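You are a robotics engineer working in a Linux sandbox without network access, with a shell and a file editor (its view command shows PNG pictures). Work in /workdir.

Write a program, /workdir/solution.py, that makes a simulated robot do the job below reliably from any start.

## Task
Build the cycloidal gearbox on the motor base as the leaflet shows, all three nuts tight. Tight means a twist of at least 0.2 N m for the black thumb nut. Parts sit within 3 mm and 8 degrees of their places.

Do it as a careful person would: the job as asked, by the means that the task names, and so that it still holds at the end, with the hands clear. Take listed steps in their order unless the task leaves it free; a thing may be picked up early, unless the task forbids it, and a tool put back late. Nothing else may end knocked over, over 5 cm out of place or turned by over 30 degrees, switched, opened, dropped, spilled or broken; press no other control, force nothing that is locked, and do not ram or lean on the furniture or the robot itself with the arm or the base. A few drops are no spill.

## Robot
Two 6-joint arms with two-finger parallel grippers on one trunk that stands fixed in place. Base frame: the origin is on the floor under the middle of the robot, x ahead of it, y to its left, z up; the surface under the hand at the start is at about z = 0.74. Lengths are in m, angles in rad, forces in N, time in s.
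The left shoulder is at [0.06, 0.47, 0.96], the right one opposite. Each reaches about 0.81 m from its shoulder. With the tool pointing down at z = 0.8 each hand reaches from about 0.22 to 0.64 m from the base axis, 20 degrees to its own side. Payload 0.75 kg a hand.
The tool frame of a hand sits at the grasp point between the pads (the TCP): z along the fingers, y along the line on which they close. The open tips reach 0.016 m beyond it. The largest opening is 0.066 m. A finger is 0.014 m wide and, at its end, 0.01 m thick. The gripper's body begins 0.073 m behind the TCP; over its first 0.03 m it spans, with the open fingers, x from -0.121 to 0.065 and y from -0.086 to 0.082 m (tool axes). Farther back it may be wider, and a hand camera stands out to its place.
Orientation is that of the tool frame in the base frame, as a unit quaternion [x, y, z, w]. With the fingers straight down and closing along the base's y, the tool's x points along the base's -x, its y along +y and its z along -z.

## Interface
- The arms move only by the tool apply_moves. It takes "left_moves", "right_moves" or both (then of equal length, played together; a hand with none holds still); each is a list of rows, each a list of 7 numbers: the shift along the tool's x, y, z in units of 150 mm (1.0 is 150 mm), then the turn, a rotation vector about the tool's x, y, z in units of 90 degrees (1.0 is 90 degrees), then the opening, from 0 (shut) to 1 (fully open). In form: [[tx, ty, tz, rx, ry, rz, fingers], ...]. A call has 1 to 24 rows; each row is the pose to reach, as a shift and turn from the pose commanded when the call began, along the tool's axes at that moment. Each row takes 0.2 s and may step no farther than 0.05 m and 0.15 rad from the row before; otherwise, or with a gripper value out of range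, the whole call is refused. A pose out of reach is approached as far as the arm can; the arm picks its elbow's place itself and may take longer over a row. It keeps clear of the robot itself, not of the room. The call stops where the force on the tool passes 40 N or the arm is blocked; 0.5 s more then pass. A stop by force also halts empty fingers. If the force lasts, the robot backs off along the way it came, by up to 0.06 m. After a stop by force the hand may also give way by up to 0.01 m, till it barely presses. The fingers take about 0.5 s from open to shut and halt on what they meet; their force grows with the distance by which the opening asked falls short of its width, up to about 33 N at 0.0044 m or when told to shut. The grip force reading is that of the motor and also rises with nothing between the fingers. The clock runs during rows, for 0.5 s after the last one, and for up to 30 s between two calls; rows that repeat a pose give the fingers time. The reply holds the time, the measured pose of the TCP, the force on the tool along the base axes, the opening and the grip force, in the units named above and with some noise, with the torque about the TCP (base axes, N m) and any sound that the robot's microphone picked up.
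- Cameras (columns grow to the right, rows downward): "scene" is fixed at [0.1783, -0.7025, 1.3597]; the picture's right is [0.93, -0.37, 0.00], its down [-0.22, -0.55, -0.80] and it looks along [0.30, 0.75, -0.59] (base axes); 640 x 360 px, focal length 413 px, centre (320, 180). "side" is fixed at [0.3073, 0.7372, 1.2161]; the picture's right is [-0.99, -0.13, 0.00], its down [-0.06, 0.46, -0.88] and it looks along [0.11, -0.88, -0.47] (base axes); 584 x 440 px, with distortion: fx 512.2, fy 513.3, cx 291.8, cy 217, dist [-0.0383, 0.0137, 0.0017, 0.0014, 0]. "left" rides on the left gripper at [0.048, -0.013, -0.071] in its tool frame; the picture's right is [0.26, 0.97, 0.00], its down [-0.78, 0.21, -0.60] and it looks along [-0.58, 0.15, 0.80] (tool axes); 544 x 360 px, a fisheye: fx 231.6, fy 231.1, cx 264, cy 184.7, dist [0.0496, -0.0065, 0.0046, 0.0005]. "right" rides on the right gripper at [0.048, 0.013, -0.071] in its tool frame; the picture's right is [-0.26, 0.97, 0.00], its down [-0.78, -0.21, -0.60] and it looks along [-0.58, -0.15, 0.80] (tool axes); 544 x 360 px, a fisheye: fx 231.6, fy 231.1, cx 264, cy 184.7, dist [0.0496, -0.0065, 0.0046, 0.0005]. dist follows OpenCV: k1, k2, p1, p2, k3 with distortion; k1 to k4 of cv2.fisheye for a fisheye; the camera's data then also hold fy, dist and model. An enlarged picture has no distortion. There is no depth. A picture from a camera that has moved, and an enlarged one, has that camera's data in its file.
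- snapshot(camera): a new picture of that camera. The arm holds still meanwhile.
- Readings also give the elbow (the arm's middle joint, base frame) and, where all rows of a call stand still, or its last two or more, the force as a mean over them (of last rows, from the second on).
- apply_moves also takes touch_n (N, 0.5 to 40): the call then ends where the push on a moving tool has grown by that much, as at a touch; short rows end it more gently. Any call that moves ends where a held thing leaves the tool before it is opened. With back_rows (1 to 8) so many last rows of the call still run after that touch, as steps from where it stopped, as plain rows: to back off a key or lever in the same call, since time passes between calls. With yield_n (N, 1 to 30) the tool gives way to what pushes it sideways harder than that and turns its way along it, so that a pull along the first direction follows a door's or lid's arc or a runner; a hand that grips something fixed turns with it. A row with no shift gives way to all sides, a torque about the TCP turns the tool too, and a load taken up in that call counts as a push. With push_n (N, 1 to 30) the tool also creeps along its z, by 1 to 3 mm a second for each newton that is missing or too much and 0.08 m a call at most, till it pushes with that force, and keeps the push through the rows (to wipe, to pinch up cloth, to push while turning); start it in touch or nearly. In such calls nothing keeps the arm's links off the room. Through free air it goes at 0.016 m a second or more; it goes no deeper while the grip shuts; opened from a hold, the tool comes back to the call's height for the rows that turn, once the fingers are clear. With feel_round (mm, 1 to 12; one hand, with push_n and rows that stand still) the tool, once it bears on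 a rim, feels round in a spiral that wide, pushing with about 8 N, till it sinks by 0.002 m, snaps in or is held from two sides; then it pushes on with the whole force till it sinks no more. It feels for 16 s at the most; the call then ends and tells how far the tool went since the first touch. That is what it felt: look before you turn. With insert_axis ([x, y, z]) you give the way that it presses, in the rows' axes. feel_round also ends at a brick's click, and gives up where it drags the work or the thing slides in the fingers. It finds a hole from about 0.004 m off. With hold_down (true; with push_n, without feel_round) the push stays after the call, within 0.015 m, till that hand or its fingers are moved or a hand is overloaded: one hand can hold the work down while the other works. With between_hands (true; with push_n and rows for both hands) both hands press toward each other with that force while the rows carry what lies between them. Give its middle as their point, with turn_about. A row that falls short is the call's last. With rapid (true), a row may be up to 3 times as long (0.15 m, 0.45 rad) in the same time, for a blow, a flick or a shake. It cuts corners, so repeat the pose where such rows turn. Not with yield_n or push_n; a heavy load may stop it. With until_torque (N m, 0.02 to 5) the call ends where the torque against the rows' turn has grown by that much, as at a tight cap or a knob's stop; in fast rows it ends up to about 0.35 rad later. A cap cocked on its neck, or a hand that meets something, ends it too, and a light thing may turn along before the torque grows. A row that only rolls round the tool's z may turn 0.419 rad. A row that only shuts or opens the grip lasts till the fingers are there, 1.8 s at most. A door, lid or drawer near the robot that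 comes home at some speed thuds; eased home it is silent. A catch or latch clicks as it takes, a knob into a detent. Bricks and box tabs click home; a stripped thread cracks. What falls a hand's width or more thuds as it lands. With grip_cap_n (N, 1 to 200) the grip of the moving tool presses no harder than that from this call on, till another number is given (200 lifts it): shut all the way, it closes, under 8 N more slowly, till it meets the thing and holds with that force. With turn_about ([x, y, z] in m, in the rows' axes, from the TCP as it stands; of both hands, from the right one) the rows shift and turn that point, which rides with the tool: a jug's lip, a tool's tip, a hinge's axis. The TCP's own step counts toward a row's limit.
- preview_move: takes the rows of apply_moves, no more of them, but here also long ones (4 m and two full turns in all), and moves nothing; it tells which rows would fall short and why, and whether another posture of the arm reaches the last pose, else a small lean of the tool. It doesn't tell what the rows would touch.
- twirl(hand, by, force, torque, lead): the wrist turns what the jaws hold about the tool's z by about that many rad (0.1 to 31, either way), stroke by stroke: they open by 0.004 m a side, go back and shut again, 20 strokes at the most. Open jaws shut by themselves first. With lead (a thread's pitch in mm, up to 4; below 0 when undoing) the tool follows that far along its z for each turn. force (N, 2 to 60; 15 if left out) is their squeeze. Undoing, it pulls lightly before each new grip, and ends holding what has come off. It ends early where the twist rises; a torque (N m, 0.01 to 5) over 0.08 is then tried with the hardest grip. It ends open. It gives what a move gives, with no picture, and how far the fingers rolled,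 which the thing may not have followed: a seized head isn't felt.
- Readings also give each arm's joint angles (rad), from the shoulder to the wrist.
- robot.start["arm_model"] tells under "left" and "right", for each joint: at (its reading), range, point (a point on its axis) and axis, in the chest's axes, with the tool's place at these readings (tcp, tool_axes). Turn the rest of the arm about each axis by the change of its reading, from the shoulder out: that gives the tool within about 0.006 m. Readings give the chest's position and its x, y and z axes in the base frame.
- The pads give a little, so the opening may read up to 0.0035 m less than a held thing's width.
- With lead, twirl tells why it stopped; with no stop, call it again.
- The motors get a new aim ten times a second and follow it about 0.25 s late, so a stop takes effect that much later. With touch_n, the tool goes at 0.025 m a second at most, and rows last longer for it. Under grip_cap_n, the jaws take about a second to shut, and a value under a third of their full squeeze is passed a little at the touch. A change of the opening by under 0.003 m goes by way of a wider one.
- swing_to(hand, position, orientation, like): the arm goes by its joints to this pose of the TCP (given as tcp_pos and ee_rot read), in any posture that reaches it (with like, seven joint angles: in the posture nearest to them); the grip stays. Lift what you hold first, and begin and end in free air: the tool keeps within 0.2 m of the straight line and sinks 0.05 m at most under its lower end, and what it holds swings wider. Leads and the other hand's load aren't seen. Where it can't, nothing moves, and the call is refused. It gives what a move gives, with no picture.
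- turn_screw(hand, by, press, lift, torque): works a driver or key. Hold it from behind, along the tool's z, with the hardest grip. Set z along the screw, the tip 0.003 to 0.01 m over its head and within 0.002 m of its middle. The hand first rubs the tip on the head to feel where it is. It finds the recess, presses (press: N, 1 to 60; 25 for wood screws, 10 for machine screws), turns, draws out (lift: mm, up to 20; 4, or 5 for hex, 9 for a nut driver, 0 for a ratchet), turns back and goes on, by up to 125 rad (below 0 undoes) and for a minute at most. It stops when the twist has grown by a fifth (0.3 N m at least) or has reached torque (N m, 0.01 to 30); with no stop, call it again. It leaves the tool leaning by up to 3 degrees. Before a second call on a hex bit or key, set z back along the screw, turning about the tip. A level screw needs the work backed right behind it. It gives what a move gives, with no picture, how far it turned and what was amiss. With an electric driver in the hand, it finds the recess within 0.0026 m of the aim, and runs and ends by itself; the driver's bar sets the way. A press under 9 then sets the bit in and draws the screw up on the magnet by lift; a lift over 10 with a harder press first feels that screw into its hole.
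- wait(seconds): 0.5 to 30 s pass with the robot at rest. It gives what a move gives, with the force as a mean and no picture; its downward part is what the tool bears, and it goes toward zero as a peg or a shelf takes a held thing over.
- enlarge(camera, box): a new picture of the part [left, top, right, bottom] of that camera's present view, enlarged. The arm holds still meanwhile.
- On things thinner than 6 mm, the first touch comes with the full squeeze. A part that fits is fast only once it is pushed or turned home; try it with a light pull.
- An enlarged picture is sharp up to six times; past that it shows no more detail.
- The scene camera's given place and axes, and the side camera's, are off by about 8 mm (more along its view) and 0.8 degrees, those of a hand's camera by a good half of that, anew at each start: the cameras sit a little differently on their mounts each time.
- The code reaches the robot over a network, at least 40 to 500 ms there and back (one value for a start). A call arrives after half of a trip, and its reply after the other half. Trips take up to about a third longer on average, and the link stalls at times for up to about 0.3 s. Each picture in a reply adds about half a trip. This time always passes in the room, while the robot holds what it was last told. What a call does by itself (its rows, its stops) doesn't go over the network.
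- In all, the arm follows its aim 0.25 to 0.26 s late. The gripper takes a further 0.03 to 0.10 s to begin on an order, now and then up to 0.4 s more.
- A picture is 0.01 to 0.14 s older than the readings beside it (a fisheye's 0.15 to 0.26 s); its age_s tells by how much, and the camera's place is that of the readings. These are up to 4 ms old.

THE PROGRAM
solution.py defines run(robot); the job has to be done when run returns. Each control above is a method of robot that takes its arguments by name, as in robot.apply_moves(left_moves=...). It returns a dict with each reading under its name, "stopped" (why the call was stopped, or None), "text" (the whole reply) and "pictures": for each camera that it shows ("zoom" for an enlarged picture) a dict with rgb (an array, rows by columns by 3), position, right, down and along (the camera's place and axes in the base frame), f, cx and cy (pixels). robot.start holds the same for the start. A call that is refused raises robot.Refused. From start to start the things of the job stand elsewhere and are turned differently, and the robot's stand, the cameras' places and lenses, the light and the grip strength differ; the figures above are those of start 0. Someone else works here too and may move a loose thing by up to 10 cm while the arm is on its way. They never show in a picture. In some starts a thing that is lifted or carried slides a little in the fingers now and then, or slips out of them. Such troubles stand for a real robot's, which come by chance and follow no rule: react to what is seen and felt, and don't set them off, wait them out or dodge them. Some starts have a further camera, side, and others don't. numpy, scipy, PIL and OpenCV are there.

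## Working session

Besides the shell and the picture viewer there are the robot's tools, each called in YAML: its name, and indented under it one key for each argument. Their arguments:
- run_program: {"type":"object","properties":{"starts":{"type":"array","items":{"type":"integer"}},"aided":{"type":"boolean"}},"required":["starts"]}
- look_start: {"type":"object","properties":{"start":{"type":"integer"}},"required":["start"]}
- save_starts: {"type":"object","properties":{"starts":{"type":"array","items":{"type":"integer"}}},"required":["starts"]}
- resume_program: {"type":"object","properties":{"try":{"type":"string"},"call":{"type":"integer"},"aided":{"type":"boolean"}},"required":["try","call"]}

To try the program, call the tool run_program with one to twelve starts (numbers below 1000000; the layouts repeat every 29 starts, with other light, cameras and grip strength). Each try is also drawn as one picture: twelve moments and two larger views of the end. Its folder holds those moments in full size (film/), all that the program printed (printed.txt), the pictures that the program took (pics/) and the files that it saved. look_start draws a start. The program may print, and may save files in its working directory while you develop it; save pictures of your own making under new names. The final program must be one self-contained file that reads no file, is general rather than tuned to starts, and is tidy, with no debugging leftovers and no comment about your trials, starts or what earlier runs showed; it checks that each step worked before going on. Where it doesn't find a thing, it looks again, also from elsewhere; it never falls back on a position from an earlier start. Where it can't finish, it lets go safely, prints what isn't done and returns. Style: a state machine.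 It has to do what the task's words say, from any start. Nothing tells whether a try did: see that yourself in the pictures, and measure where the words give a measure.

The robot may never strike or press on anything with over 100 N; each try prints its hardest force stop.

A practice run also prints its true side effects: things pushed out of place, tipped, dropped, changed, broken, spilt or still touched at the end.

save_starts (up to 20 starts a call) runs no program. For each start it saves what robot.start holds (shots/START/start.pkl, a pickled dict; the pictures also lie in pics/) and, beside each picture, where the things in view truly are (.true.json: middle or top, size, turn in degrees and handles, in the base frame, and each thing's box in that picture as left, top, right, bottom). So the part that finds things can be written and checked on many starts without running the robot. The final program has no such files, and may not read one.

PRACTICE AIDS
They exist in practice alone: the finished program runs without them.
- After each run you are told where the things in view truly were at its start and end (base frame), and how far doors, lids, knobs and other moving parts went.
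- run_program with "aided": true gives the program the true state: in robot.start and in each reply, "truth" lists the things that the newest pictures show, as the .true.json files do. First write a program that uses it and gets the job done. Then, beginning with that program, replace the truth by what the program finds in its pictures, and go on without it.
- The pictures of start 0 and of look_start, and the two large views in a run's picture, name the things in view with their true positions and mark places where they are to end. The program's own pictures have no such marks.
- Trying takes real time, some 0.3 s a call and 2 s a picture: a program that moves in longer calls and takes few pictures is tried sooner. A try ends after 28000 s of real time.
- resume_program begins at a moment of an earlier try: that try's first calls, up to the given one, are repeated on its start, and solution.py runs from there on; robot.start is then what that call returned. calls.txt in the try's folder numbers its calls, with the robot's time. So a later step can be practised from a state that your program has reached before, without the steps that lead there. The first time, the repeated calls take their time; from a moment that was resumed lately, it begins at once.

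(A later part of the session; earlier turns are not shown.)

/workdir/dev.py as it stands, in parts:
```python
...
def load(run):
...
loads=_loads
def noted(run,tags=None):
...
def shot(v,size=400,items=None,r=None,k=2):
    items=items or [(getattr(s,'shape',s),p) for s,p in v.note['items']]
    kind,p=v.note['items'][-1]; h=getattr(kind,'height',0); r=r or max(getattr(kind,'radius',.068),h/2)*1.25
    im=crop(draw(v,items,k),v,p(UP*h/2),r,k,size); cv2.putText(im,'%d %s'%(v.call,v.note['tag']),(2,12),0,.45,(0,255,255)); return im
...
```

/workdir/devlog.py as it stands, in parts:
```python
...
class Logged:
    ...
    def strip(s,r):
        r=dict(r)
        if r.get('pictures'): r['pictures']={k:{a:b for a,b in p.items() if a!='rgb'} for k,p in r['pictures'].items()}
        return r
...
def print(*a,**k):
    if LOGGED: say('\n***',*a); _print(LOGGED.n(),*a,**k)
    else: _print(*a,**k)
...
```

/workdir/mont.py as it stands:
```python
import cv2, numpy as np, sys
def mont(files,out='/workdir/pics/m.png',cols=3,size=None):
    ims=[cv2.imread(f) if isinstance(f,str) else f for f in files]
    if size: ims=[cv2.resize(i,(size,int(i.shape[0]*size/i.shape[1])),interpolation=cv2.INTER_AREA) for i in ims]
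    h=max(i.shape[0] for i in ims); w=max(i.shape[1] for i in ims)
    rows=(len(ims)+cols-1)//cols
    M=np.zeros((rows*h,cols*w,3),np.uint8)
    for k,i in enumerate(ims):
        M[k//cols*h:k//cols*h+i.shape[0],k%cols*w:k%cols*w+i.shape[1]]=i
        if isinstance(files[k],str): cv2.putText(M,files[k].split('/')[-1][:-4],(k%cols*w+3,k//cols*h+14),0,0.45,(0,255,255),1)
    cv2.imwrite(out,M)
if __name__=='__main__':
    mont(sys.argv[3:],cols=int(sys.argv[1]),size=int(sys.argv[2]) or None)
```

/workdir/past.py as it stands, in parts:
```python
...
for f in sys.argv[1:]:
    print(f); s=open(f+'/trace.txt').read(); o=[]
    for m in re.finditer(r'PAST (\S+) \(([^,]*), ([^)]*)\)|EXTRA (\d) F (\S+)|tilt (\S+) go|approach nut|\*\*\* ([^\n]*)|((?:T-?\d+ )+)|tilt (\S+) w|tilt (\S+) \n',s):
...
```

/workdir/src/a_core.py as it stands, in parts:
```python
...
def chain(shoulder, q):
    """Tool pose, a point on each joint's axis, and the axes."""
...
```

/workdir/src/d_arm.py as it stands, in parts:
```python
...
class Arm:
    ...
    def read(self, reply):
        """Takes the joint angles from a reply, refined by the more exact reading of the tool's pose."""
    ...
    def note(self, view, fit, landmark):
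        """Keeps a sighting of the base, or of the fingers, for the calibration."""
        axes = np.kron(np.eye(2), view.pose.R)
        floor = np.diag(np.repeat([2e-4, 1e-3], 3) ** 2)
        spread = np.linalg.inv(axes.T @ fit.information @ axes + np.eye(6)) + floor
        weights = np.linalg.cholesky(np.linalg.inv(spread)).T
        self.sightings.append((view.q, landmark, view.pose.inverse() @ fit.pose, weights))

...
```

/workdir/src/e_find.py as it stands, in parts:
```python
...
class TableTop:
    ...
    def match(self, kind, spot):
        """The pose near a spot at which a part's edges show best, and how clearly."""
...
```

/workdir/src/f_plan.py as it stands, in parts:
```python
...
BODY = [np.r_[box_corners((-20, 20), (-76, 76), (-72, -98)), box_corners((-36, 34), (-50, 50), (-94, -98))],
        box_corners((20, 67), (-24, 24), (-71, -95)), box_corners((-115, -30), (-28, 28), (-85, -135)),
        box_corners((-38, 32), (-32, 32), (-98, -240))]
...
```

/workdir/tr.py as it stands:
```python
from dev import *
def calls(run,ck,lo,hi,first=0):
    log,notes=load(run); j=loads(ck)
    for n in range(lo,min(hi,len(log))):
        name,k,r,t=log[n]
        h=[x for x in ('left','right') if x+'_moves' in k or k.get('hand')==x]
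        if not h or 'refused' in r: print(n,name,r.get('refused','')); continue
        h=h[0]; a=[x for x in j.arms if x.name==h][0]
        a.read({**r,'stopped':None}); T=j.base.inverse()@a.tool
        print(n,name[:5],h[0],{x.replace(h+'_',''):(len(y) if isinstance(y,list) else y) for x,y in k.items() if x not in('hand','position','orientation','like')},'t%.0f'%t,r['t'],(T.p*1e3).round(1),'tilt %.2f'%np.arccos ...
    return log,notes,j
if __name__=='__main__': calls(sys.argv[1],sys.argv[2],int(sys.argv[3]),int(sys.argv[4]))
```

```bash
cd /workdir && cat > show.py <<'E'
import sys,re
# show.py run lo hi [width]
w=int(sys.argv[4]) if len(sys.argv)>4 else 330
on=False
for l in open('runs/'+sys.argv[1]+'/trace.txt'):
    m=re.match(r'\s*(\d+) t\d+ ',l)
    if m: on=int(sys.argv[2])<=int(m.group(1))<=int(sys.argv[3])
    if on: print(re.sub(r' t\d+ ',' ',l.rstrip(),1)[:w])
E
python3 show.py 038_start1 0 400 420
```

```text
  0 prepare f0.92/118 b0.85/868 f0.91/127 b0.80/870 b0.79/858 b0.80/883 b0.81/858 b0.79/832 f0.91/123 b0.84/853 f0.91/127 b0.76/847 b0.78/853 b0.78/788 b0.75/500 b0.81/842
  62 take_stock [('co', 0.597, -0.316), ('di', 0.494, 0.025), ('fl', 0.624, -0.072), ('ca', 0.386, 0.188), ('nu', 0.34, -0.328), ('nu', 0.459, -0.322), ('nu', 0.561, -0.208), ('ro', 0.268, -0.181), ('ro', 0.506, -0.055), ('ro', 0.344, -0.094), ('ro', 0.332, -0.139), ('ro', 0.416, 0.05), ('ro', 0.493, 0.147), ('ro', 0.359, 0.145)]
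62 choose plan left tilt 0.81 cost 4.1
  62 approach cam [0.386 0.188] look 0.85 (1.7,2.1,-0.2,2988.4) plan left tilt 0.81 cost 4.4
  65 take go (0.8,-2.0,1.5) look 0.89 (-0.3,-0.4,-0.0,-24.7) go (-1.3,1.3,-0.8) w16.6 go (-1.1,-1.1,-1.6)
  70 bring hand 0.88 (-0.3,1.1,0.7,-4.4,-20.4) stop 1.8
  73 set_down hand 0.90 (0.1,0.0,-0.1,-0.4,-16.4) go (-2.6,-1.2,41.7) go (-2.9,-2.4,49.5) w23.2 go (0.5,-0.5,45.8)
78 choose plan right tilt 0.00 cost 0.0
  83 approach cam [ 0.292 -0.089] look 0.03 (-12.1,14.1,0.8,2216.7)
*** Setback: the cam is not where it was seen
  86 recover
  89 survey
  119 take_stock [('co', 0.597, -0.316), ('di', 0.495, 0.025), ('fl', 0.623, -0.071), ('nu', 0.46, -0.322), ('nu', 0.34, -0.328), ('nu', 0.563, -0.208), ('ro', 0.268, -0.179), ('ro', 0.344, -0.095), ('ro', 0.332, -0.139), ('ro', 0.506, -0.055), ('ro', 0.495, 0.145), ('ro', 0.717, -0.35), ('ro', 0.415, 0.049)]
119 choose
*** Setback: no cam is found
  119 recover
  122 survey
  157 take_stock [('co', 0.597, -0.316), ('di', 0.494, 0.026), ('fl', 0.624, -0.071), ('nu', 0.46, -0.322), ('nu', 0.34, -0.328), ('nu', 0.561, -0.208), ('ro', 0.506, -0.055), ('ro', 0.268, -0.181), ('ro', 0.33, -0.139), ('ro', 0.344, -0.095), ('ro', 0.359, 0.147), ('ro', 0.413, 0.048), ('ro', 0.705, 0.232)]
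157 choose
*** Setback: no cam is found
  157 recover
  160 survey
  194 take_stock [('co', 0.597, -0.316), ('di', 0.495, 0.025), ('fl', 0.623, -0.071), ('ca', 0.427, 0.221), ('nu', 0.46, -0.322), ('nu', 0.342, -0.328), ('nu', 0.561, -0.207), ('ro', 0.268, -0.181), ('ro', 0.344, -0.094), ('ro', 0.332, -0.138), ('ro', 0.506, -0.055), ('ro', 0.359, 0.146), ('ro', 0.415, 0.048), ('ro', 0.495, 0.145)]
194 choose plan left tilt 0.84 cost 8.3
  194 approach cam [0.427 0.221] look 0.50 (0.4,1.9,1.5,2536.2) plan left tilt 0.84 cost 9.2
  197 take go (-0.6,-0.1,-3.3) look 0.61 (-0.5,4.0,0.4,-432.4) go (0.2,-1.1,1.1) w16.7 go (-1.0,-0.3,-2.0)
  202 bring hand 0.66 (1.8,-1.6,-2.3,15.9,-30.3) stop 2.0
  205 set_down hand 0.69 (1.4,-0.2,-2.1,631.2,-90.6) go (10.8,-1.3,55.0) go (27.1,10.6,61.6) w22.9 go (3.7,-13.1,6.3)
211 choose plan right tilt 0.01 cost 0.0
  216 approach cam [ 0.292 -0.089] look 0.45 (-2.1,17.2,-5.2,-1380.7)
*** Setback: the cam is not where it was seen
  219 recover
  222 survey
  255 take_stock [('co', 0.597, -0.316), ('di', 0.494, 0.025), ('fl', 0.623, -0.071), ('nu', 0.459, -0.322), ('nu', 0.34, -0.328), ('nu', 0.563, -0.208), ('ro', 0.268, -0.18), ('ro', 0.344, -0.094), ('ro', 0.506, -0.055), ('ro', 0.33, -0.14), ('ro', 0.415, 0.048), ('ro', 0.493, 0.145), ('ro', 0.716, -0.351)]
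*** SKIP cam
255 choose plan right tilt 0.00 cost 0.0
  256 approach roller [ 0.268 -0.18 ] look 0.80 (1.2,-1.4,-0.2,0.0) plan right tilt 0.00 cost 0.0
  258 take go (-0.5,0.6,1.3) look 0.88 (-0.4,-0.5,0.9,-0.0) go (1.1,1.6,1.5) w8.4 go (0.2,-0.3,-0.6)
  263 bring hand 0.87 (-0.1,-0.3,0.1,1.1,-0.0) seat 0.0
  266 insert hand 0.89 (0.1,0.1,-0.1,2.7,0.0) base 0.80/573 (0.0,-0.4,0.8,0.7) off (-0.9,0.8,72.6,-6.8,-2.1,1.5) go (0.2,0.8,-1.7) hand 0.74 (2.9,0.2,0.7,86.7,0.1) base 0.78/407 (-0.1,-0.1,1.3,0.5) off (-2.2,-0.9,14.1,-60.7,66.6,1.5) go (0.2,-0.5,-1.5) go (1.0,-0.1,1.0) go (2.0,0.9,6.2) hand 0.75 (-0.5,-0.1,-3.0,6.1,0.0) base 0.77/375 (0.1,-0.2,1.1,-0.5) off (2.5,1.4,11.9,5.3,-2.1,2.8)
*** Setback: the roller stops 12 mm short of its seat
  273 recover
  276 bring hand 0.86 (-2.0,-0.3,-0.7,-58.0,0.2) seat 0.0
  278 insert hand 0.88 (-0.0,-0.0,0.0,-0.4,-0.0) base 0.81/559 (0.1,0.3,0.9,0.3) off (0.7,-0.1,74.8,-1.8,-8.1,1.1) go (0.4,-0.1,-2.2) hand 0.69 (2.6,0.3,-1.2,55.4,-0.0) base 0.79/405 (0.2,-0.4,1.0,0.6) off (-1.9,-1.3,15.9,-34.1,40.8,1.0) go (-0.6,-0.1,-0.9) go (-0.0,-0.5,2.3) go (1.0,0.9,7.2) hand 0.77 (-0.0,-0.1,0.9,28.0,0.1) base 0.76/366 (-0.2,0.3,1.2,-1.1) off (1.4,0.8,8.4,-13.5,17.4,1.8)
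*** Setback: the roller stops 9 mm short of its seat
  285 recover
  288 bring hand 0.90 (0.4,-0.2,0.4,27.7,0.0) seat 0.0
  290 insert hand 0.88 (-0.1,-0.0,0.2,3.3,0.1) base 0.81/537 (0.1,0.2,1.3,1.0) off (0.4,1.5,73.9,0.3,2.4,-0.4) go (-0.1,-0.2,-0.6) hand 0.81 (-0.2,-0.1,1.0,8.6,0.3) base 0.75/398 (-0.1,-0.3,1.4,-0.6) off (0.4,0.2,15.5,0.5,5.8,6.0) go (0.8,-1.0,-0.4) go (0.4,-1.2,-0.4) go (-0.0,0.0,0.4) go (0.2,0.2,1.8) hand 0.88 (0.5,0.2,-0.4,6.1,-0.5) base 0.77/320 (-0.1,-0.1,1.3,-0.5) off (-0.2,0.2,-0.8,-5.3,0.3,-0.4) w14.5 go (-0.
  300 inspect base 0.79/507 (0.0,0.1,1.1,0.7) seated 0.69 (-0.0,0.1,0.0,0.0)
301 choose plan right tilt 0.00 cost 0.0
  301 approach roller [ 0.344 -0.094] look 0.82 (1.1,-1.1,0.9,0.0) plan right tilt 0.00 cost 0.0
  303 take go (0.6,-0.2,0.3) look 0.86 (0.1,-0.1,-0.5,0.0) go (0.4,0.9,-0.5) w8.5 go (-0.5,1.1,-1.9)
  308 bring hand 0.90 (-0.2,0.1,-0.4,1.0,0.0) seat 0.0
  310 insert hand 0.85 (0.1,0.1,-0.1,1.5,-0.0) base 0.82/293 (-0.2,0.5,0.6,-2.2) off (-0.2,-0.3,76.0,-1.9,-3.2,3.8) go (0.6,0.1,0.3) hand 0.80 (0.1,0.2,-0.8,-6.5,0.0) base 0.80/186 (-0.4,-0.3,0.8,2.7) off (0.8,0.2,18.1,0.5,0.1,0.5) go (0.9,0.0,-0.5) go (0.3,0.6,1.3) go (1.3,1.8,5.9) hand 0.86 (1.2,-0.0,-0.6,31.9,0.0) base 0.79/181 (0.3,0.2,0.7,-1.3) off (0.6,0.8,9.0,-28.1,8.7,6.7)
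*** Setback: the roller stops 9 mm short of its seat
  317 recover
  320 bring hand 0.78 (-3.6,-0.1,-1.4,-87.3,0.1) seat 0.3
  322 insert hand 0.87 (-0.6,-0.0,1.1,-32.4,0.6) base 0.80/549 (0.3,-0.3,0.6,-0.3) off (1.6,0.7,73.1,-2.5,-32.8,3.8) go (-0.2,-0.7,1.2) hand 0.77 (-0.4,0.0,1.4,7.1,0.4) base 0.81/368 (-0.3,-0.3,1.0,-0.7) off (0.4,-0.3,16.5,-7.7,4.9,-0.3) go (0.3,0.5,-0.1) go (0.4,-1.4,0.2) go (0.3,-0.4,0.7) go (0.6,-0.3,2.2) hand 0.77 (1.0,-0.0,-0.1,22.8,-0.6) base 0.81/341 (0.0,-0.2,0.8,0.8) off (-0.5,-0.0,-0.5,9.7,24.1,-0.4) w14.8 
  332 inspect base 0.82/445 (-0.4,-0.0,0.1,-0.4) seated 0.81 (-0.0,0.0,1.4,0.0)
333 choose plan right tilt 0.01 cost 0.0
  333 approach roller [ 0.33 -0.14] look 0.82 (1.7,0.3,-0.0,0.0) plan right tilt 0.00 cost 0.0
  336 take go (-1.2,0.6,-1.1) look 0.88 (-0.2,-0.3,0.7,0.0) go (1.0,1.6,0.6) w8.2 go (-0.1,-1.1,-1.2)
  341 bring hand 0.88 (-0.2,-0.5,-0.3,-0.8,-0.0) seat 0.1
  344 insert hand 0.91 (0.1,-0.0,-0.1,2.0,-0.0) base 0.80/632 (0.1,0.8,0.7,0.3) off (0.9,-0.8,75.6,2.2,-5.5,-0.5) go (-0.1,0.7,0.2) hand 0.88 (0.0,-0.0,-0.1,0.3,0.0) base 0.77/441 (-0.1,-0.1,1.1,-0.5) off (0.3,0.9,16.8,0.7,-7.2,-0.0) go (0.1,1.8,1.0) go (0.4,0.0,0.4) go (0.2,0.2,4.9) go (0.2,0.2,2.6) hand 0.82 (-0.3,0.1,-0.1,-8.9,0.0) base 0.76/401 (-0.2,0.1,1.0,1.2) off (0.1,0.3,-0.1,6.0,3.4,-0.1) w15.5 go (-1.3,-0.
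  354 inspect base 0.79/560 (-0.1,-0.1,0.6,0.3) seated 0.87 (0.0,-0.0,0.4,-0.0)
355 choose plan right tilt 0.18 cost 0.1
  355 approach roller [ 0.506 -0.055] look 0.80 (1.8,-0.5,1.0,-0.0) plan right tilt 0.19 cost 0.1
  358 take go (-0.1,0.0,-3.3) look 0.86 (-0.4,-0.0,0.5,0.0) go (-1.2,-1.8,-3.5) w8.3 go (0.1,0.3,-3.2)
  363 bring hand 0.90 (-1.1,-1.2,0.3,-4.1,-0.4) seat 0.2
  366 insert hand 0.91 (0.1,0.1,-0.4,-3.5,0.5) base 0.80/759 (1.0,-0.1,1.3,-0.1) off (-2.3,0.8,75.7,3.8,-3.3,-5.0) go (0.7,-1.4,-0.6) hand 0.79 (-0.2,0.0,0.5,11.9,-0.7) base 0.79/489 (-0.3,-0.1,1.3,0.7) off (1.3,-1.1,16.0,-8.1,5.9,4.9) go (0.2,0.8,-0.6) go (0.2,0.9,0.2) go (1.3,1.1,5.1) hand 0.81 (1.1,-0.1,-0.1,-0.0,0.5) base 0.78/464 (0.0,-0.1,1.0,-0.5) off (0.6,0.5,7.8,3.9,-3.9,-0.5)
*** Setback: the roller stops 8 mm short of its seat
  373 recover
  376 bring hand 0.78 (-3.1,0.1,-0.8,-58.7,1.0) seat 0.2
  378 insert hand 0.84 (-0.4,-0.1,0.4,-34.3,0.3) base 0.81/749 (0.2,0.4,1.2,0.6) off (-0.1,-1.0,73.6,15.4,-30.7,1.2) go (-2.0,-0.3,-1.9) hand 0.86 (0.2,-0.0,-0.2,-7.6,-0.1) base 0.79/518 (-0.4,-0.2,1.1,-0.8) off (-1.9,-0.2,15.2,2.4,-3.1,1.7) go (-1.4,-0.3,-1.3) go (-0.7,-0.7,-1.0) go (-0.1,-0.3,-0.7) go (0.4,-0.1,3.5) hand 0.75 (-2.3,0.0,2.2,-369.5,0.0) base 0.79/503 (0.2,-0.4,0.7,0.8) off (2.3,1.6,-1.1,194.8,-314.2,
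  388 inspect base 0.80/650 (0.1,0.1,0.9,-0.2) seated 0.65 (0.2,0.1,-0.4,-0.0)
389 choose plan right tilt 0.27 cost 0.2
  389 approach roller [0.415 0.048] look 0.82 (2.8,-0.3,1.2,-0.0) plan right tilt 0.28 cost 0.2
  392 take go (-0.8,-0.5,-1.2) look 0.85 (-0.4,-0.2,0.1,-0.0) go (-0.7,-2.4,-4.7)
*** Setback: the fingers do not get round the roller
  395 recover
  398 survey/workdir/show.py:8: DeprecationWarning: 'count' is passed as positional argument
  if on: print(re.sub(r' t\d+ ',' ',l.rstrip(),1)[:w])
```

```bash
cd /workdir && sed -i 's/,l.rstrip(),1)/,l.rstrip(),count=1)/' show.py; python3 tr.py runs/038_start1 runs/038_start1/ck_62.pkl 70 80 | cut -c1-220; python3 show.py 038_start1 425 600 200 | grep -v "bring\|inspect\|insert"; python3 show.py 038_start4 62 405 500 | grep -B6 -A1 Setback
```

```text
70 apply l {'moves': 6} t320 188.9 [-68.5 349.8  -0.7] tilt 0.81 [-1.05  0.8   1.42  0.7   1.4  -2.46] w16.6 [6.1, -9.7, -7.1] [-0.21, -0.08, -0.11] 
71 enlarge 
72 apply l {'moves': 15} t331 194.0 [-112.   170.3  135.3] tilt 0.75 [-1.32  0.7   1.1   0.81  1.36 -1.79] w16.6 [-2.9, 14.4, -1.6] [0.09, 0.09, 0.2] 
73 apply l {'moves': 14} t339 197.7 [-171.2   81.1   18.9] tilt 0.81 [-1.46  0.93  1.09  0.96  1.02 -1.79] w16.6 [-0.5, -1.8, 2.2] [0.17, 0.03, 0.16] 
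74 enlarge 
75 apply l {'moves': 7} t348 200.0 [-172.1   81.9   15.1] tilt 0.80 [-1.46  0.94  1.09  0.96  1.02 -1.79] w16.6 [-2.3, 7.6, 1.9] [0.11, -0.11, 0.11] 
76 apply l {'moves': 19} t357 204.3 [-172.4   80.7   14.4] tilt 0.80 [-1.46  0.94  1.08  0.95  1.02 -1.79] w16.6 [-0.3, -4.6, 2.6] [0.13, 0.03, 0.23] 
77 apply l {'moves': 1, 'grip_cap_n': 200} t359 205.5 [-171.9   80.9   14.2] tilt 0.80 [-1.46  0.94  1.08  0.96  1.02 -1.79] w23.2 [0.1, -5.1, 1.7] [0.12, 0.01, 0.16] 
78 apply l {'moves': 7} t362 207.8 [-171.4   80.4   96. ] tilt 0.79 [-1.46  0.85  0.98  0.87  1.18 -1.63] w23.2 [0.5, 1.6, -6.1] [-0.18, -0.03, -0.2] 
79 apply l {'moves': 15} t371 213.8 [-59.  330.9 314.2] tilt 0.46 [-0.98  0.26  1.1   0.51  1.62 -0.81] w23.2 [8.3, -11.5, 5.9] [-0.15, -0.19, -0.1] 
  433 take_stock [('co', 0.597, -0.316), ('di', 0.494, 0.025), ('fl', 0.623, -0.071), ('nu', 0.46, -0.322), ('nu', 0.561, -0.207), ('nu', 0.342, -0.329), ('ro', 0.359, 0.146), ('ro', 0.415, 0.05), ('r
433 choose plan right tilt 0.27 cost 0.2
  435 approach roller [0.415 0.05 ] look 0.83 (2.9,-1.7,1.1,-0.0) plan right tilt 0.28 cost 0.2
  438 take go (-1.7,-0.1,-1.7) look 0.84 (-0.6,-0.4,0.3,-0.0) go (0.1,-0.5,-1.6) w8.5 go (-0.9,-1.6,-2.5)
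457 choose plan right tilt 0.56 cost 1.8
  457 approach roller [0.359 0.146] look 0.86 (2.5,-1.0,2.0,-0.0) plan right tilt 0.56 cost 1.8
  460 take go (-1.0,-1.1,-2.9) look 0.88 (-0.4,-0.5,-0.2,-0.0) go (1.5,1.1,-0.7) w8.9 go (0.1,-0.2,-3.9)
479 choose
*** Setback: there is no room to grip the roller
  479 recover
  482 survey
  512 take_stock [('co', 0.597, -0.316), ('di', 0.494, 0.026), ('fl', 0.623, -0.071), ('nu', 0.46, -0.322), ('nu', 0.34, -0.328), ('nu', 0.563, -0.207), ('ro', 0.495, 0.147)]
512 choose plan left tilt 0.18 cost 1.4
  512 approach roller [0.495 0.147] look 0.84 (-0.7,0.5,-0.3,-0.0) plan left tilt 0.19 cost 1.4
  514 take go (0.9,-0.8,-0.1) look 0.86 (0.1,0.1,-0.6,-0.0) go (1.1,1.1,0.2) w8.6 go (-0.4,-0.6,-2.7)
  522 set_down hand 0.89 (-0.0,0.1,0.0,-0.4,-0.3) go (-0.4,-0.0,-0.2) go (0.2,-0.2,-0.2) go (0.5,-0.1,1.2) w15.0 go (-0.8,1.0,-4.0)
528 choose plan right tilt 0.14 cost 0.1
  530 approach roller [0.412 0.011] look 0.80 (2.0,-1.6,0.8,-0.0) plan right tilt 0.14 cost 0.1
  533 take go (-0.3,0.0,-0.3) look 0.84 (-0.0,0.0,0.2,-0.0) go (-1.3,-2.2,-2.8) w8.7 go (-1.0,-1.5,-2.4)
552 choose plan right tilt 0.41 cost 0.4
  552 approach disc [0.494 0.026] look 0.83 (0.2,-2.0,2.4,1005.8) plan right tilt 0.40 cost 0.4
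  555 take go (-1.1,-2.5,-4.7) look 0.87 (-0.9,-1.2,-0.6,1.1) go (-2.6,-0.2,-2.7) w22.5 go (-1.1,-0.7,-3.9)
576 choose plan right tilt 0.51 cost 1.0
  576 approach flange [ 0.623 -0.071] look 0.83 (0.1,-1.5,2.4,13.7) plan right tilt 0.51 cost 1.0
  579 take go (-0.5,-1.4,-1.7) look 0.85 (0.3,-0.1,0.7,1.0) go (-3.3,-1.3,-6.4)
*** Setback: the fingers do not get round the flange
  582 recover
  585 survey
  62 take_stock [('co', 0.557, -0.173), ('di', 0.432, 0.182), ('fl', 0.525, 0.261), ('ca', 0.57, 0.14), ('nu', 0.483, -0.078), ('nu', 0.431, -0.239), ('nu', 0.321, 0.105), ('ro', 0.273, -0.004), ('ro', 0.353, 0.375), ('ro', 0.384, 0.365), ('ro', 0.611, 0.194), ('ro', 0.318, -0.004), ('ro', 0.569, -0.015), ('ro', 0.286, -0.066)]
62 choose plan left tilt 0.25 cost 0.2
  62 approach cam [0.57 0.14] look 0.88 (0.9,0.5,1.2,-1717.1) plan left tilt 0.18 cost 0.1 look 0.01 (10.6,-18.1,1.4,1120.7)
*** Setback: the cam is not where it was seen
  68 recover
--
  249 inspect base 0.75/812 (-0.0,-0.3,0.4,-0.5) seated 0.72 (0.1,0.0,0.3,-0.0)
250 choose plan left tilt 0.34 cost 2.4
  252 approach roller [0.384 0.366] look 0.86 (-0.3,-1.1,-0.5,0.0) plan left tilt 0.33 cost 2.3
  255 take go (1.8,-1.2,1.1) look 0.89 (-0.3,-0.1,0.1,-0.0) go (2.1,-1.4,0.6) w8.3 go (-1.1,0.4,-1.4)
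  260 bring hand 0.73 (-3.5,2.0,-1.5,-51.2,-1.1) seat 1.6
  263 insert hand 0.90 (-2.1,-0.0,-0.9,6.4,-0.4) base 0.76/447 (0.1,1.7,0.3,1.3) off (-0.3,-0.2,75.7,-1.8,-3.8,-1.1) go (1.0,-0.3,0.1) hand 0.78 (-5.0,-0.0,-9.9,-341.2,-0.1) base 0.78/468 (-0.2,0.2,0.0,-1.1) off (-1.5,7.2,24.6,321.2,113.8,1.0) go (0.8,-0.4,0.7) go (2.5,-0.7,5.2) hand 0.73 (0.7,0.2,-0.5,-6.3,2.9) base 0.80/449 (-0.2,0.3,-0.1,0.3) off (2.7,-1.5,13.9,-3.1,-13.7,0.9)
*** Setback: the roller stops 14 mm short of its seat
  270 recover
  273 bring hand 0.89 (-0.5,0.1,-0.3,0.7,1.1) stop 2.6
  278 set_down hand 0.88 (-0.6,-0.2,0.8,-7.7,-3.3) go (-0.6,0.8,-1.8) go (-1.3,0.7,-1.7) go (0.3,-0.9,2.9) w14.7 go (0.4,0.1,-2.7)
284 choose plan left tilt 0.14 cost 0.0
  284 approach roller [0.334 0.01 ] look 0.06 (1.6,-14.7,-0.2,0.0)
*** Setback: the roller is not where it was seen
  287 recover
--
  326 take go (-1.4,-0.2,-0.3) look 0.88 (-0.5,-0.0,0.2,-0.0) go (-1.5,-0.3,-0.7) w8.5 go (0.4,-2.0,0.1)
  331 bring hand 0.90 (-0.1,0.2,0.9,-27.1,-3.2) stop 1.4
  334 set_down hand 0.90 (0.0,0.0,-0.3,6.7,0.4) go (-0.8,1.0,-1.4) go (-1.1,1.1,-1.5) go (-0.7,-0.3,4.1) w14.5 go (-1.4,-0.4,5.5)
340 choose plan left tilt 0.14 cost 0.0
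  340 approach roller [0.294 0.07 ] look 0.73 (-1.1,-1.2,-0.0,-0.0) plan left tilt 0.14 cost 0.0
  343 take go (0.3,0.3,6.0) look 0.80 (-0.3,0.5,0.0,0.0) go (0.2,0.3,5.9)
*** Setback: the fingers do not get round the roller
  346 recover
--
  383 take go (0.1,-0.3,0.4) look 0.81 (-0.4,0.2,0.6,0.0) go (-0.4,0.5,-0.7) w8.7 go (-1.8,1.9,-2.3)
  388 bring hand 0.88 (-0.2,0.1,0.7,0.0,0.7) seat 0.1
  391 insert hand 0.89 (0.0,0.0,-0.3,0.7,-0.0) base 0.70/1298 (-0.1,0.0,0.5,0.2) off (-0.1,-1.4,75.3,-0.8,-2.5,1.2) go (-0.0,-0.5,-0.9) hand 0.79 (0.3,-0.2,-0.5,-9.4,-0.0) base 0.71/785 (0.1,-0.1,0.8,-0.1) off (-0.4,-0.3,16.2,-7.3,-6.2,-0.0) go (-0.9,0.0,-1.6) go (0.4,0.1,-0.2) go (-0.5,0.3,-2.7) go (0.0,-0.1,2.6) hand 0.77 (0.0,0.1,-0.0,3.9,0.1) base 0.68/655 (-0.1,0.1,0.7,-2.1) off (0.3,-0.2,-0.2,1.3,-0.0,4.9) w15.4 go (-0.7,1.5,-2.1)
  401 inspect base 0.72/982 (-0.0,-0.0,0.7,1.3) seated 0.75 (0.2,-0.2,-1.0,-0.0)
402 choose plan left tilt 0.71 cost 17.6
  402 approach roller [0.706 0.426] look 0.18 (-4.6,4.9,1.1,0.0)
*** Setback: the roller is not where it was seen
  405 recover
```

```bash
cd /workdir && cat > q6.py <<'E'
from dev import *
import collections,re
for s in (1,4,6,8):
    log,notes=load('runs/038_start%d'%s); C=collections.defaultdict(list)
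    for n,(name,k,r,t) in enumerate(log[1:],1):
        for l in r.get('text','').split('\n'):
            if re.match(r'(t:|left_|right_|chest )',l) or not l.strip(): continue
            C[re.sub(r'-?\d+\.?\d*','#',l)[:150]].append((n,l))
    for k,v in C.items(): print(s,len(v),[x[0] for x in v[:12]],v[0][1][:330])
E
python3 q6.py | grep -v "picture\|_mean"
```

```text
1 606 [3, 7, 11, 14, 17, 18, 21, 24, 26, 28, 30, 32] right joints allow a turn about the tool's z of: [1.92, -4.014]
1 175 [4, 6, 8, 10, 13, 16, 20, 23, 34, 36, 38, 40] 2.11 times; it has an f, cx and cy of its own
1 104 [5, 9, 12, 15, 19, 22, 25, 27, 29, 31, 35, 39] taken
1 134 [33, 37, 41, 44, 47, 48, 51, 54, 56, 58, 59, 61] left joints allow a turn about the tool's z of: [3.491, -2.443]
1 4 [75, 76, 207, 213] left hand out of reach, approached as far as the arm can: row 2 (row 2: the arm would meet the robot's body; short by 0.009 m and 0.0 rad)
1 4 [128, 184, 248, 428] left hand out of reach, approached as far as the arm can: row 1 (row 1: the arm is stretched; short by 0.005 m and 0.0 rad)
1 3 [208, 211, 212] left hand out of reach, approached as far as the arm can: row 5 (row 5: joint 2 at its end (1 is at the shoulder); short by 0.019 m and 0.122 rad)
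1 1 [584] right hand out of reach, approached as far as the arm can: row 11 (row 11: the arm is stretched; short by 0.016 m and 0.0 rad)
4 214 [3, 7, 11, 14, 17, 18, 21, 24, 26, 28, 30, 32] right joints allow a turn about the tool's z of: [1.92, -4.014]
4 172 [4, 6, 8, 10, 13, 16, 20, 23, 35, 37, 39, 41] 2.11 times; it has an f, cx and cy of its own
4 92 [5, 9, 12, 15, 19, 22, 25, 27, 29, 31, 36, 40] taken
4 553 [34, 38, 42, 45, 48, 49, 52, 55, 57, 59, 61, 63] left joints allow a turn about the tool's z of: [4.014, -1.92]
4 1 [338] left hand out of reach, approached as far as the arm can: row 3 (row 3: the arm would meet the robot's body; short by 0.005 m and 0.0 rad)
4 1 [836] stopped in row 8 (right hand): the held thing left the tool; the commanded pose is now the measured one
6 131 [3, 7, 11, 14, 17, 18, 21, 24, 26, 28, 30, 32] right joints allow a turn about the tool's z of: [1.92, -4.014]
6 152 [4, 6, 8, 10, 13, 16, 20, 23, 34, 36, 38, 40] 2.11 times; it has an f, cx and cy of its own
6 32 [5, 9, 12, 15, 19, 22, 25, 27, 29, 31, 35, 39] taken
6 414 [33, 37, 41, 44, 47, 48, 51, 54, 56, 58, 60, 62] left joints allow a turn about the tool's z of: [4.189, -1.92]
6 1 [601] stopped in row 4 (left hand): the held thing left the tool; the commanded pose is now the measured one
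8 522 [3, 7, 11, 14, 17, 18, 21, 24, 26, 28, 30, 32] right joints allow a turn about the tool's z of: [1.92, -4.014]
8 161 [4, 6, 8, 10, 13, 16, 20, 23, 34, 36, 38, 40] 2.11 times; it has an f, cx and cy of its own
8 44 [5, 9, 12, 15, 19, 22, 25, 27, 29, 31, 35, 39] taken
8 110 [33, 37, 41, 44, 47, 48, 51, 54, 55, 57, 59, 61] left joints allow a turn about the tool's z of: [3.665, -2.269]
8 1 [55] left hand out of reach, approached as far as the arm can: row 1 (row 1: the arm is stretched; short by 0.004 m and 0.0 rad)
8 1 [712] stopped in row 6 (right hand): the held thing left the tool; the commanded pose is now the measured one
```

```bash
cd /workdir && cat > q7.py <<'E'
from dev import *
run='runs/'+sys.argv[1]; lo,hi=int(sys.argv[2]),int(sys.argv[3]); tags=sys.argv[4].split(',') if len(sys.argv)>4 else ['look','hand','seated']
V=[v for v in noted(run,tags) if lo<=v.call<=hi]
mont([shot(v,320,r=max(0.032,v.note['items'][-1][0].radius*1.3)) for v in V],'/tmp/a.png',min(5,len(V)))
E
python3 q7.py 038_start4 252 287
```

```text
(no output)
```

View /tmp/a.png

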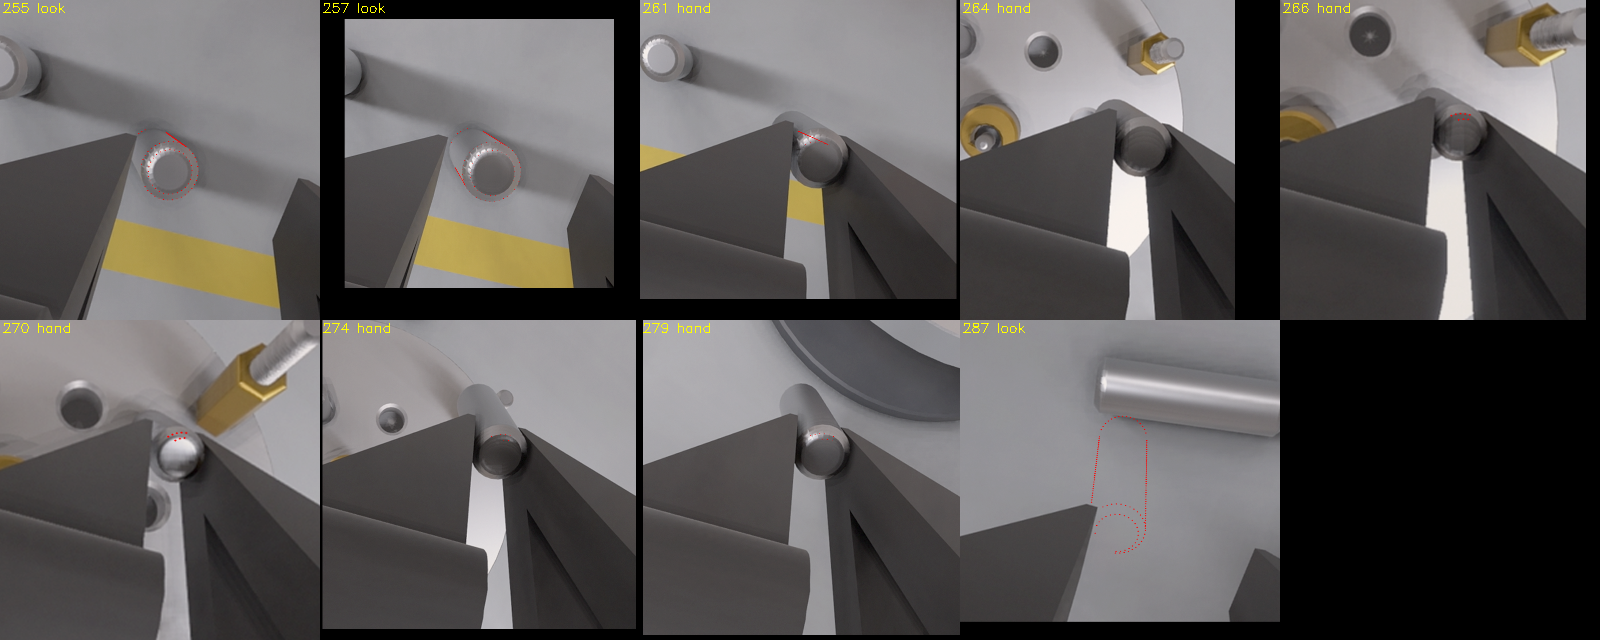

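```bash
cd /workdir && cat > q8.py <<'E'
from dev import *
for s,ck,ns in ((1,62,(73,75,76,207)),(4,62,(336,338,339))):
    log,notes=load('runs/038_start%d'%s); j=loads('runs/038_start%d/ck_%d.pkl'%(s,ck)); a=j.arms[1]
    for n in ns:
        a.read({**log[n][2],'stopped':None}); T,P,_=chain(a.shoulder,a.q)
        c=[T(b) for b in BODY]
        print(s,n,a.q.round(2),'tcp',T.p.round(3),'wrist',P[3].round(3),'elbow',P[2].round(3),[x[x[:,0].argmin()].round(3) for x in c])
print(log[0][2]['arm_model'].keys(),log[0][2].keys())
E
python3 q8.py; python3 show.py 038_start4 985 1049 420 | grep -v "^  *[0-9]* screw"; python3 show.py 038_start6 575 629 420
```

```text
1 73 [-1.46  0.93  1.09  0.96  1.02 -1.79] tcp [ 0.265 -0.11   0.828] wrist [ 0.12  -0.074  0.961] elbow [0.09  0.195 1.091] [array([ 0.162, -0.139,  0.872]), array([ 0.147, -0.111,  0.843]), array([ 0.181, -0.115,  0.942]), array([ 0.063, -0.095,  0.966])]
1 75 [-1.46  0.94  1.09  0.96  1.02 -1.79] tcp [ 0.264 -0.109  0.825] wrist [ 0.12  -0.074  0.958] elbow [0.09  0.195 1.09 ] [array([ 0.161, -0.138,  0.868]), array([ 0.146, -0.111,  0.84 ]), array([ 0.181, -0.115,  0.939]), array([ 0.063, -0.095,  0.964])]
1 76 [-1.46  0.94  1.08  0.95  1.02 -1.79] tcp [ 0.263 -0.11   0.824] wrist [ 0.12  -0.075  0.958] elbow [0.09  0.194 1.089] [array([ 0.161, -0.139,  0.868]), array([ 0.146, -0.112,  0.84 ]), array([ 0.181, -0.116,  0.939]), array([ 0.064, -0.096,  0.964])]
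1 207 [-1.47  0.94  1.09  1.01  1.04 -1.82] tcp [ 0.266 -0.108  0.83 ] wrist [ 0.116 -0.074  0.957] elbow [0.088 0.194 1.089] [array([ 0.162, -0.138,  0.868]), array([ 0.148, -0.11 ,  0.84 ]), array([ 0.178, -0.115,  0.94 ]), array([ 0.059, -0.096,  0.959])]
4 336 [-1.27  1.    1.05  0.51  1.65 -2.48] tcp [0.289 0.062 0.787] wrist [ 0.224 -0.056  0.935] elbow [0.145 0.198 1.072] [array([0.183, 0.025, 0.844]), array([ 0.216, -0.028,  0.812]), array([0.23 , 0.015, 0.906]), array([ 0.172, -0.087,  0.942])]
4 338 [-1.27  1.02  1.04  0.51  1.63 -2.49] tcp [0.289 0.061 0.778] wrist [ 0.224 -0.057  0.926] elbow [0.145 0.196 1.067] [array([0.183, 0.024, 0.835]), array([ 0.216, -0.029,  0.802]), array([0.23 , 0.014, 0.897]), array([ 0.172, -0.087,  0.933])]
4 339 [-1.27  1.02  1.04  0.51  1.63 -2.49] tcp [0.289 0.061 0.778] wrist [ 0.224 -0.057  0.925] elbow [0.145 0.196 1.066] [array([0.183, 0.025, 0.834]), array([ 0.215, -0.029,  0.802]), array([0.23 , 0.014, 0.897]), array([ 0.172, -0.087,  0.932])]
dict_keys(['left', 'right']) dict_keys(['stopped', 'text', 't', 'left_tcp_pos', 'left_ee_rot', 'left_contact_force', 'left_ft_torque', 'left_width', 'left_gripper_force', 'left_joint angles', 'left_elbow', 'right_tcp_pos', 'right_ee_rot', 'right_contact_force', 'right_ft_torque', 'right_width', 'right_gripper_force', 'right_joint angles', 'right_elbow', 'chest position', 'chest axes', 'truth', 'pictures', 'arm_model'])
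  993 tighten base 0.54/1126 (0.1,-0.3,0.7,-2.4) seated 0.84 (0.1,-0.1,-6.1,-0.0) PAST -88.0 (0.847, 148.0) go (0.1,-1.2,8.8) w24.8 T-4 T-8 T-0 T3 T5 T8 T13 T22 T18 T14 T21 w35.4 go (0.4,0.5,-1.6)
  1011 tighten base 0.54/1127 (0.7,0.0,0.8,-7.8) seated 0.83 (0.1,0.0,-6.2,-0.0) PAST -23.0 (0.846, 148.0) go (0.6,-1.7,8.6) w24.5 T15 T23 T26 T12 T12 T26 T15 T19 T34 T26 T12 w34.5 go (-0.4,1.9,-1.6)
  1029 tighten base 0.55/1158 (0.6,-0.5,1.0,-7.7) seated 0.84 (0.0,0.0,-6.3,-0.0) PAST -17.0 (0.846, 147.0) go (-0.2,0.7,-2.0) w24.1 T19 T15 T21 T19 T23 T26 T30 T23 T7 T15 T22 w35.6 go (0.0,1.1,-2.3)
  1047 tighten base 0.55/1139 (-0.0,0.2,0.9,-0.9) seated 0.83 (-0.0,0.0,-6.3,-0.0) PAST 16.0 (0.846, 147.0)
*** A nut is tight, at a twist of 0.34 N m.
1049 choose
  1049 finish
*** The gearbox is built and its three nuts are tight.
*** calls 1051 real 4329 s
  586 tighten base 0.56/1459 (-0.1,-0.1,0.7,-0.5) seated 0.84 (0.0,0.1,-6.3,0.0) PAST 2.0 (0.846, -90.0) go (-1.0,0.6,-3.9) w24.8 T46 T53 T49 T39 T33 T25 T16 T16 T27
*** Setback: stopped in row 4 (left hand): the held thing left the tool; the commanded pose is now the measured one
  601 recover w8.1
  605 revisit
  606 inspect base 0.53/955 (-1.5,10.5,0.8,113.1) seated 0.84 (-0.1,-0.0,-6.5,-0.0) PAST 38.0 (0.846, -84.0)
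  607 screw base 0.52/1633 (0.1,-0.6,0.4,2.0) seated 0.83 (-0.0,-0.1,-6.2,0.0) PAST 38.0 (0.846, -84.0)
  609 tighten base 0.52/1634 (-0.0,0.1,0.6,-0.3) seated 0.84 (-0.0,-0.1,-6.2,-0.0) PAST 38.0 (0.846, -84.0) go (-0.1,1.3,-3.2) w24.5 T27 T17 T25 T28 T26 T28 T28 T25 T24 T40 T19 w34.7 go (-1.3,1.9,-2.3)
  627 tighten base 0.52/1622 (0.1,0.2,0.4,2.9) seated 0.84 (-0.0,-0.1,-6.2,-0.0) PAST 69.0 (0.846, -83.0)
*** A nut is tight, at a twist of 0.53 N m.
629 choose plan right tilt 0.26 cost 1.4
```

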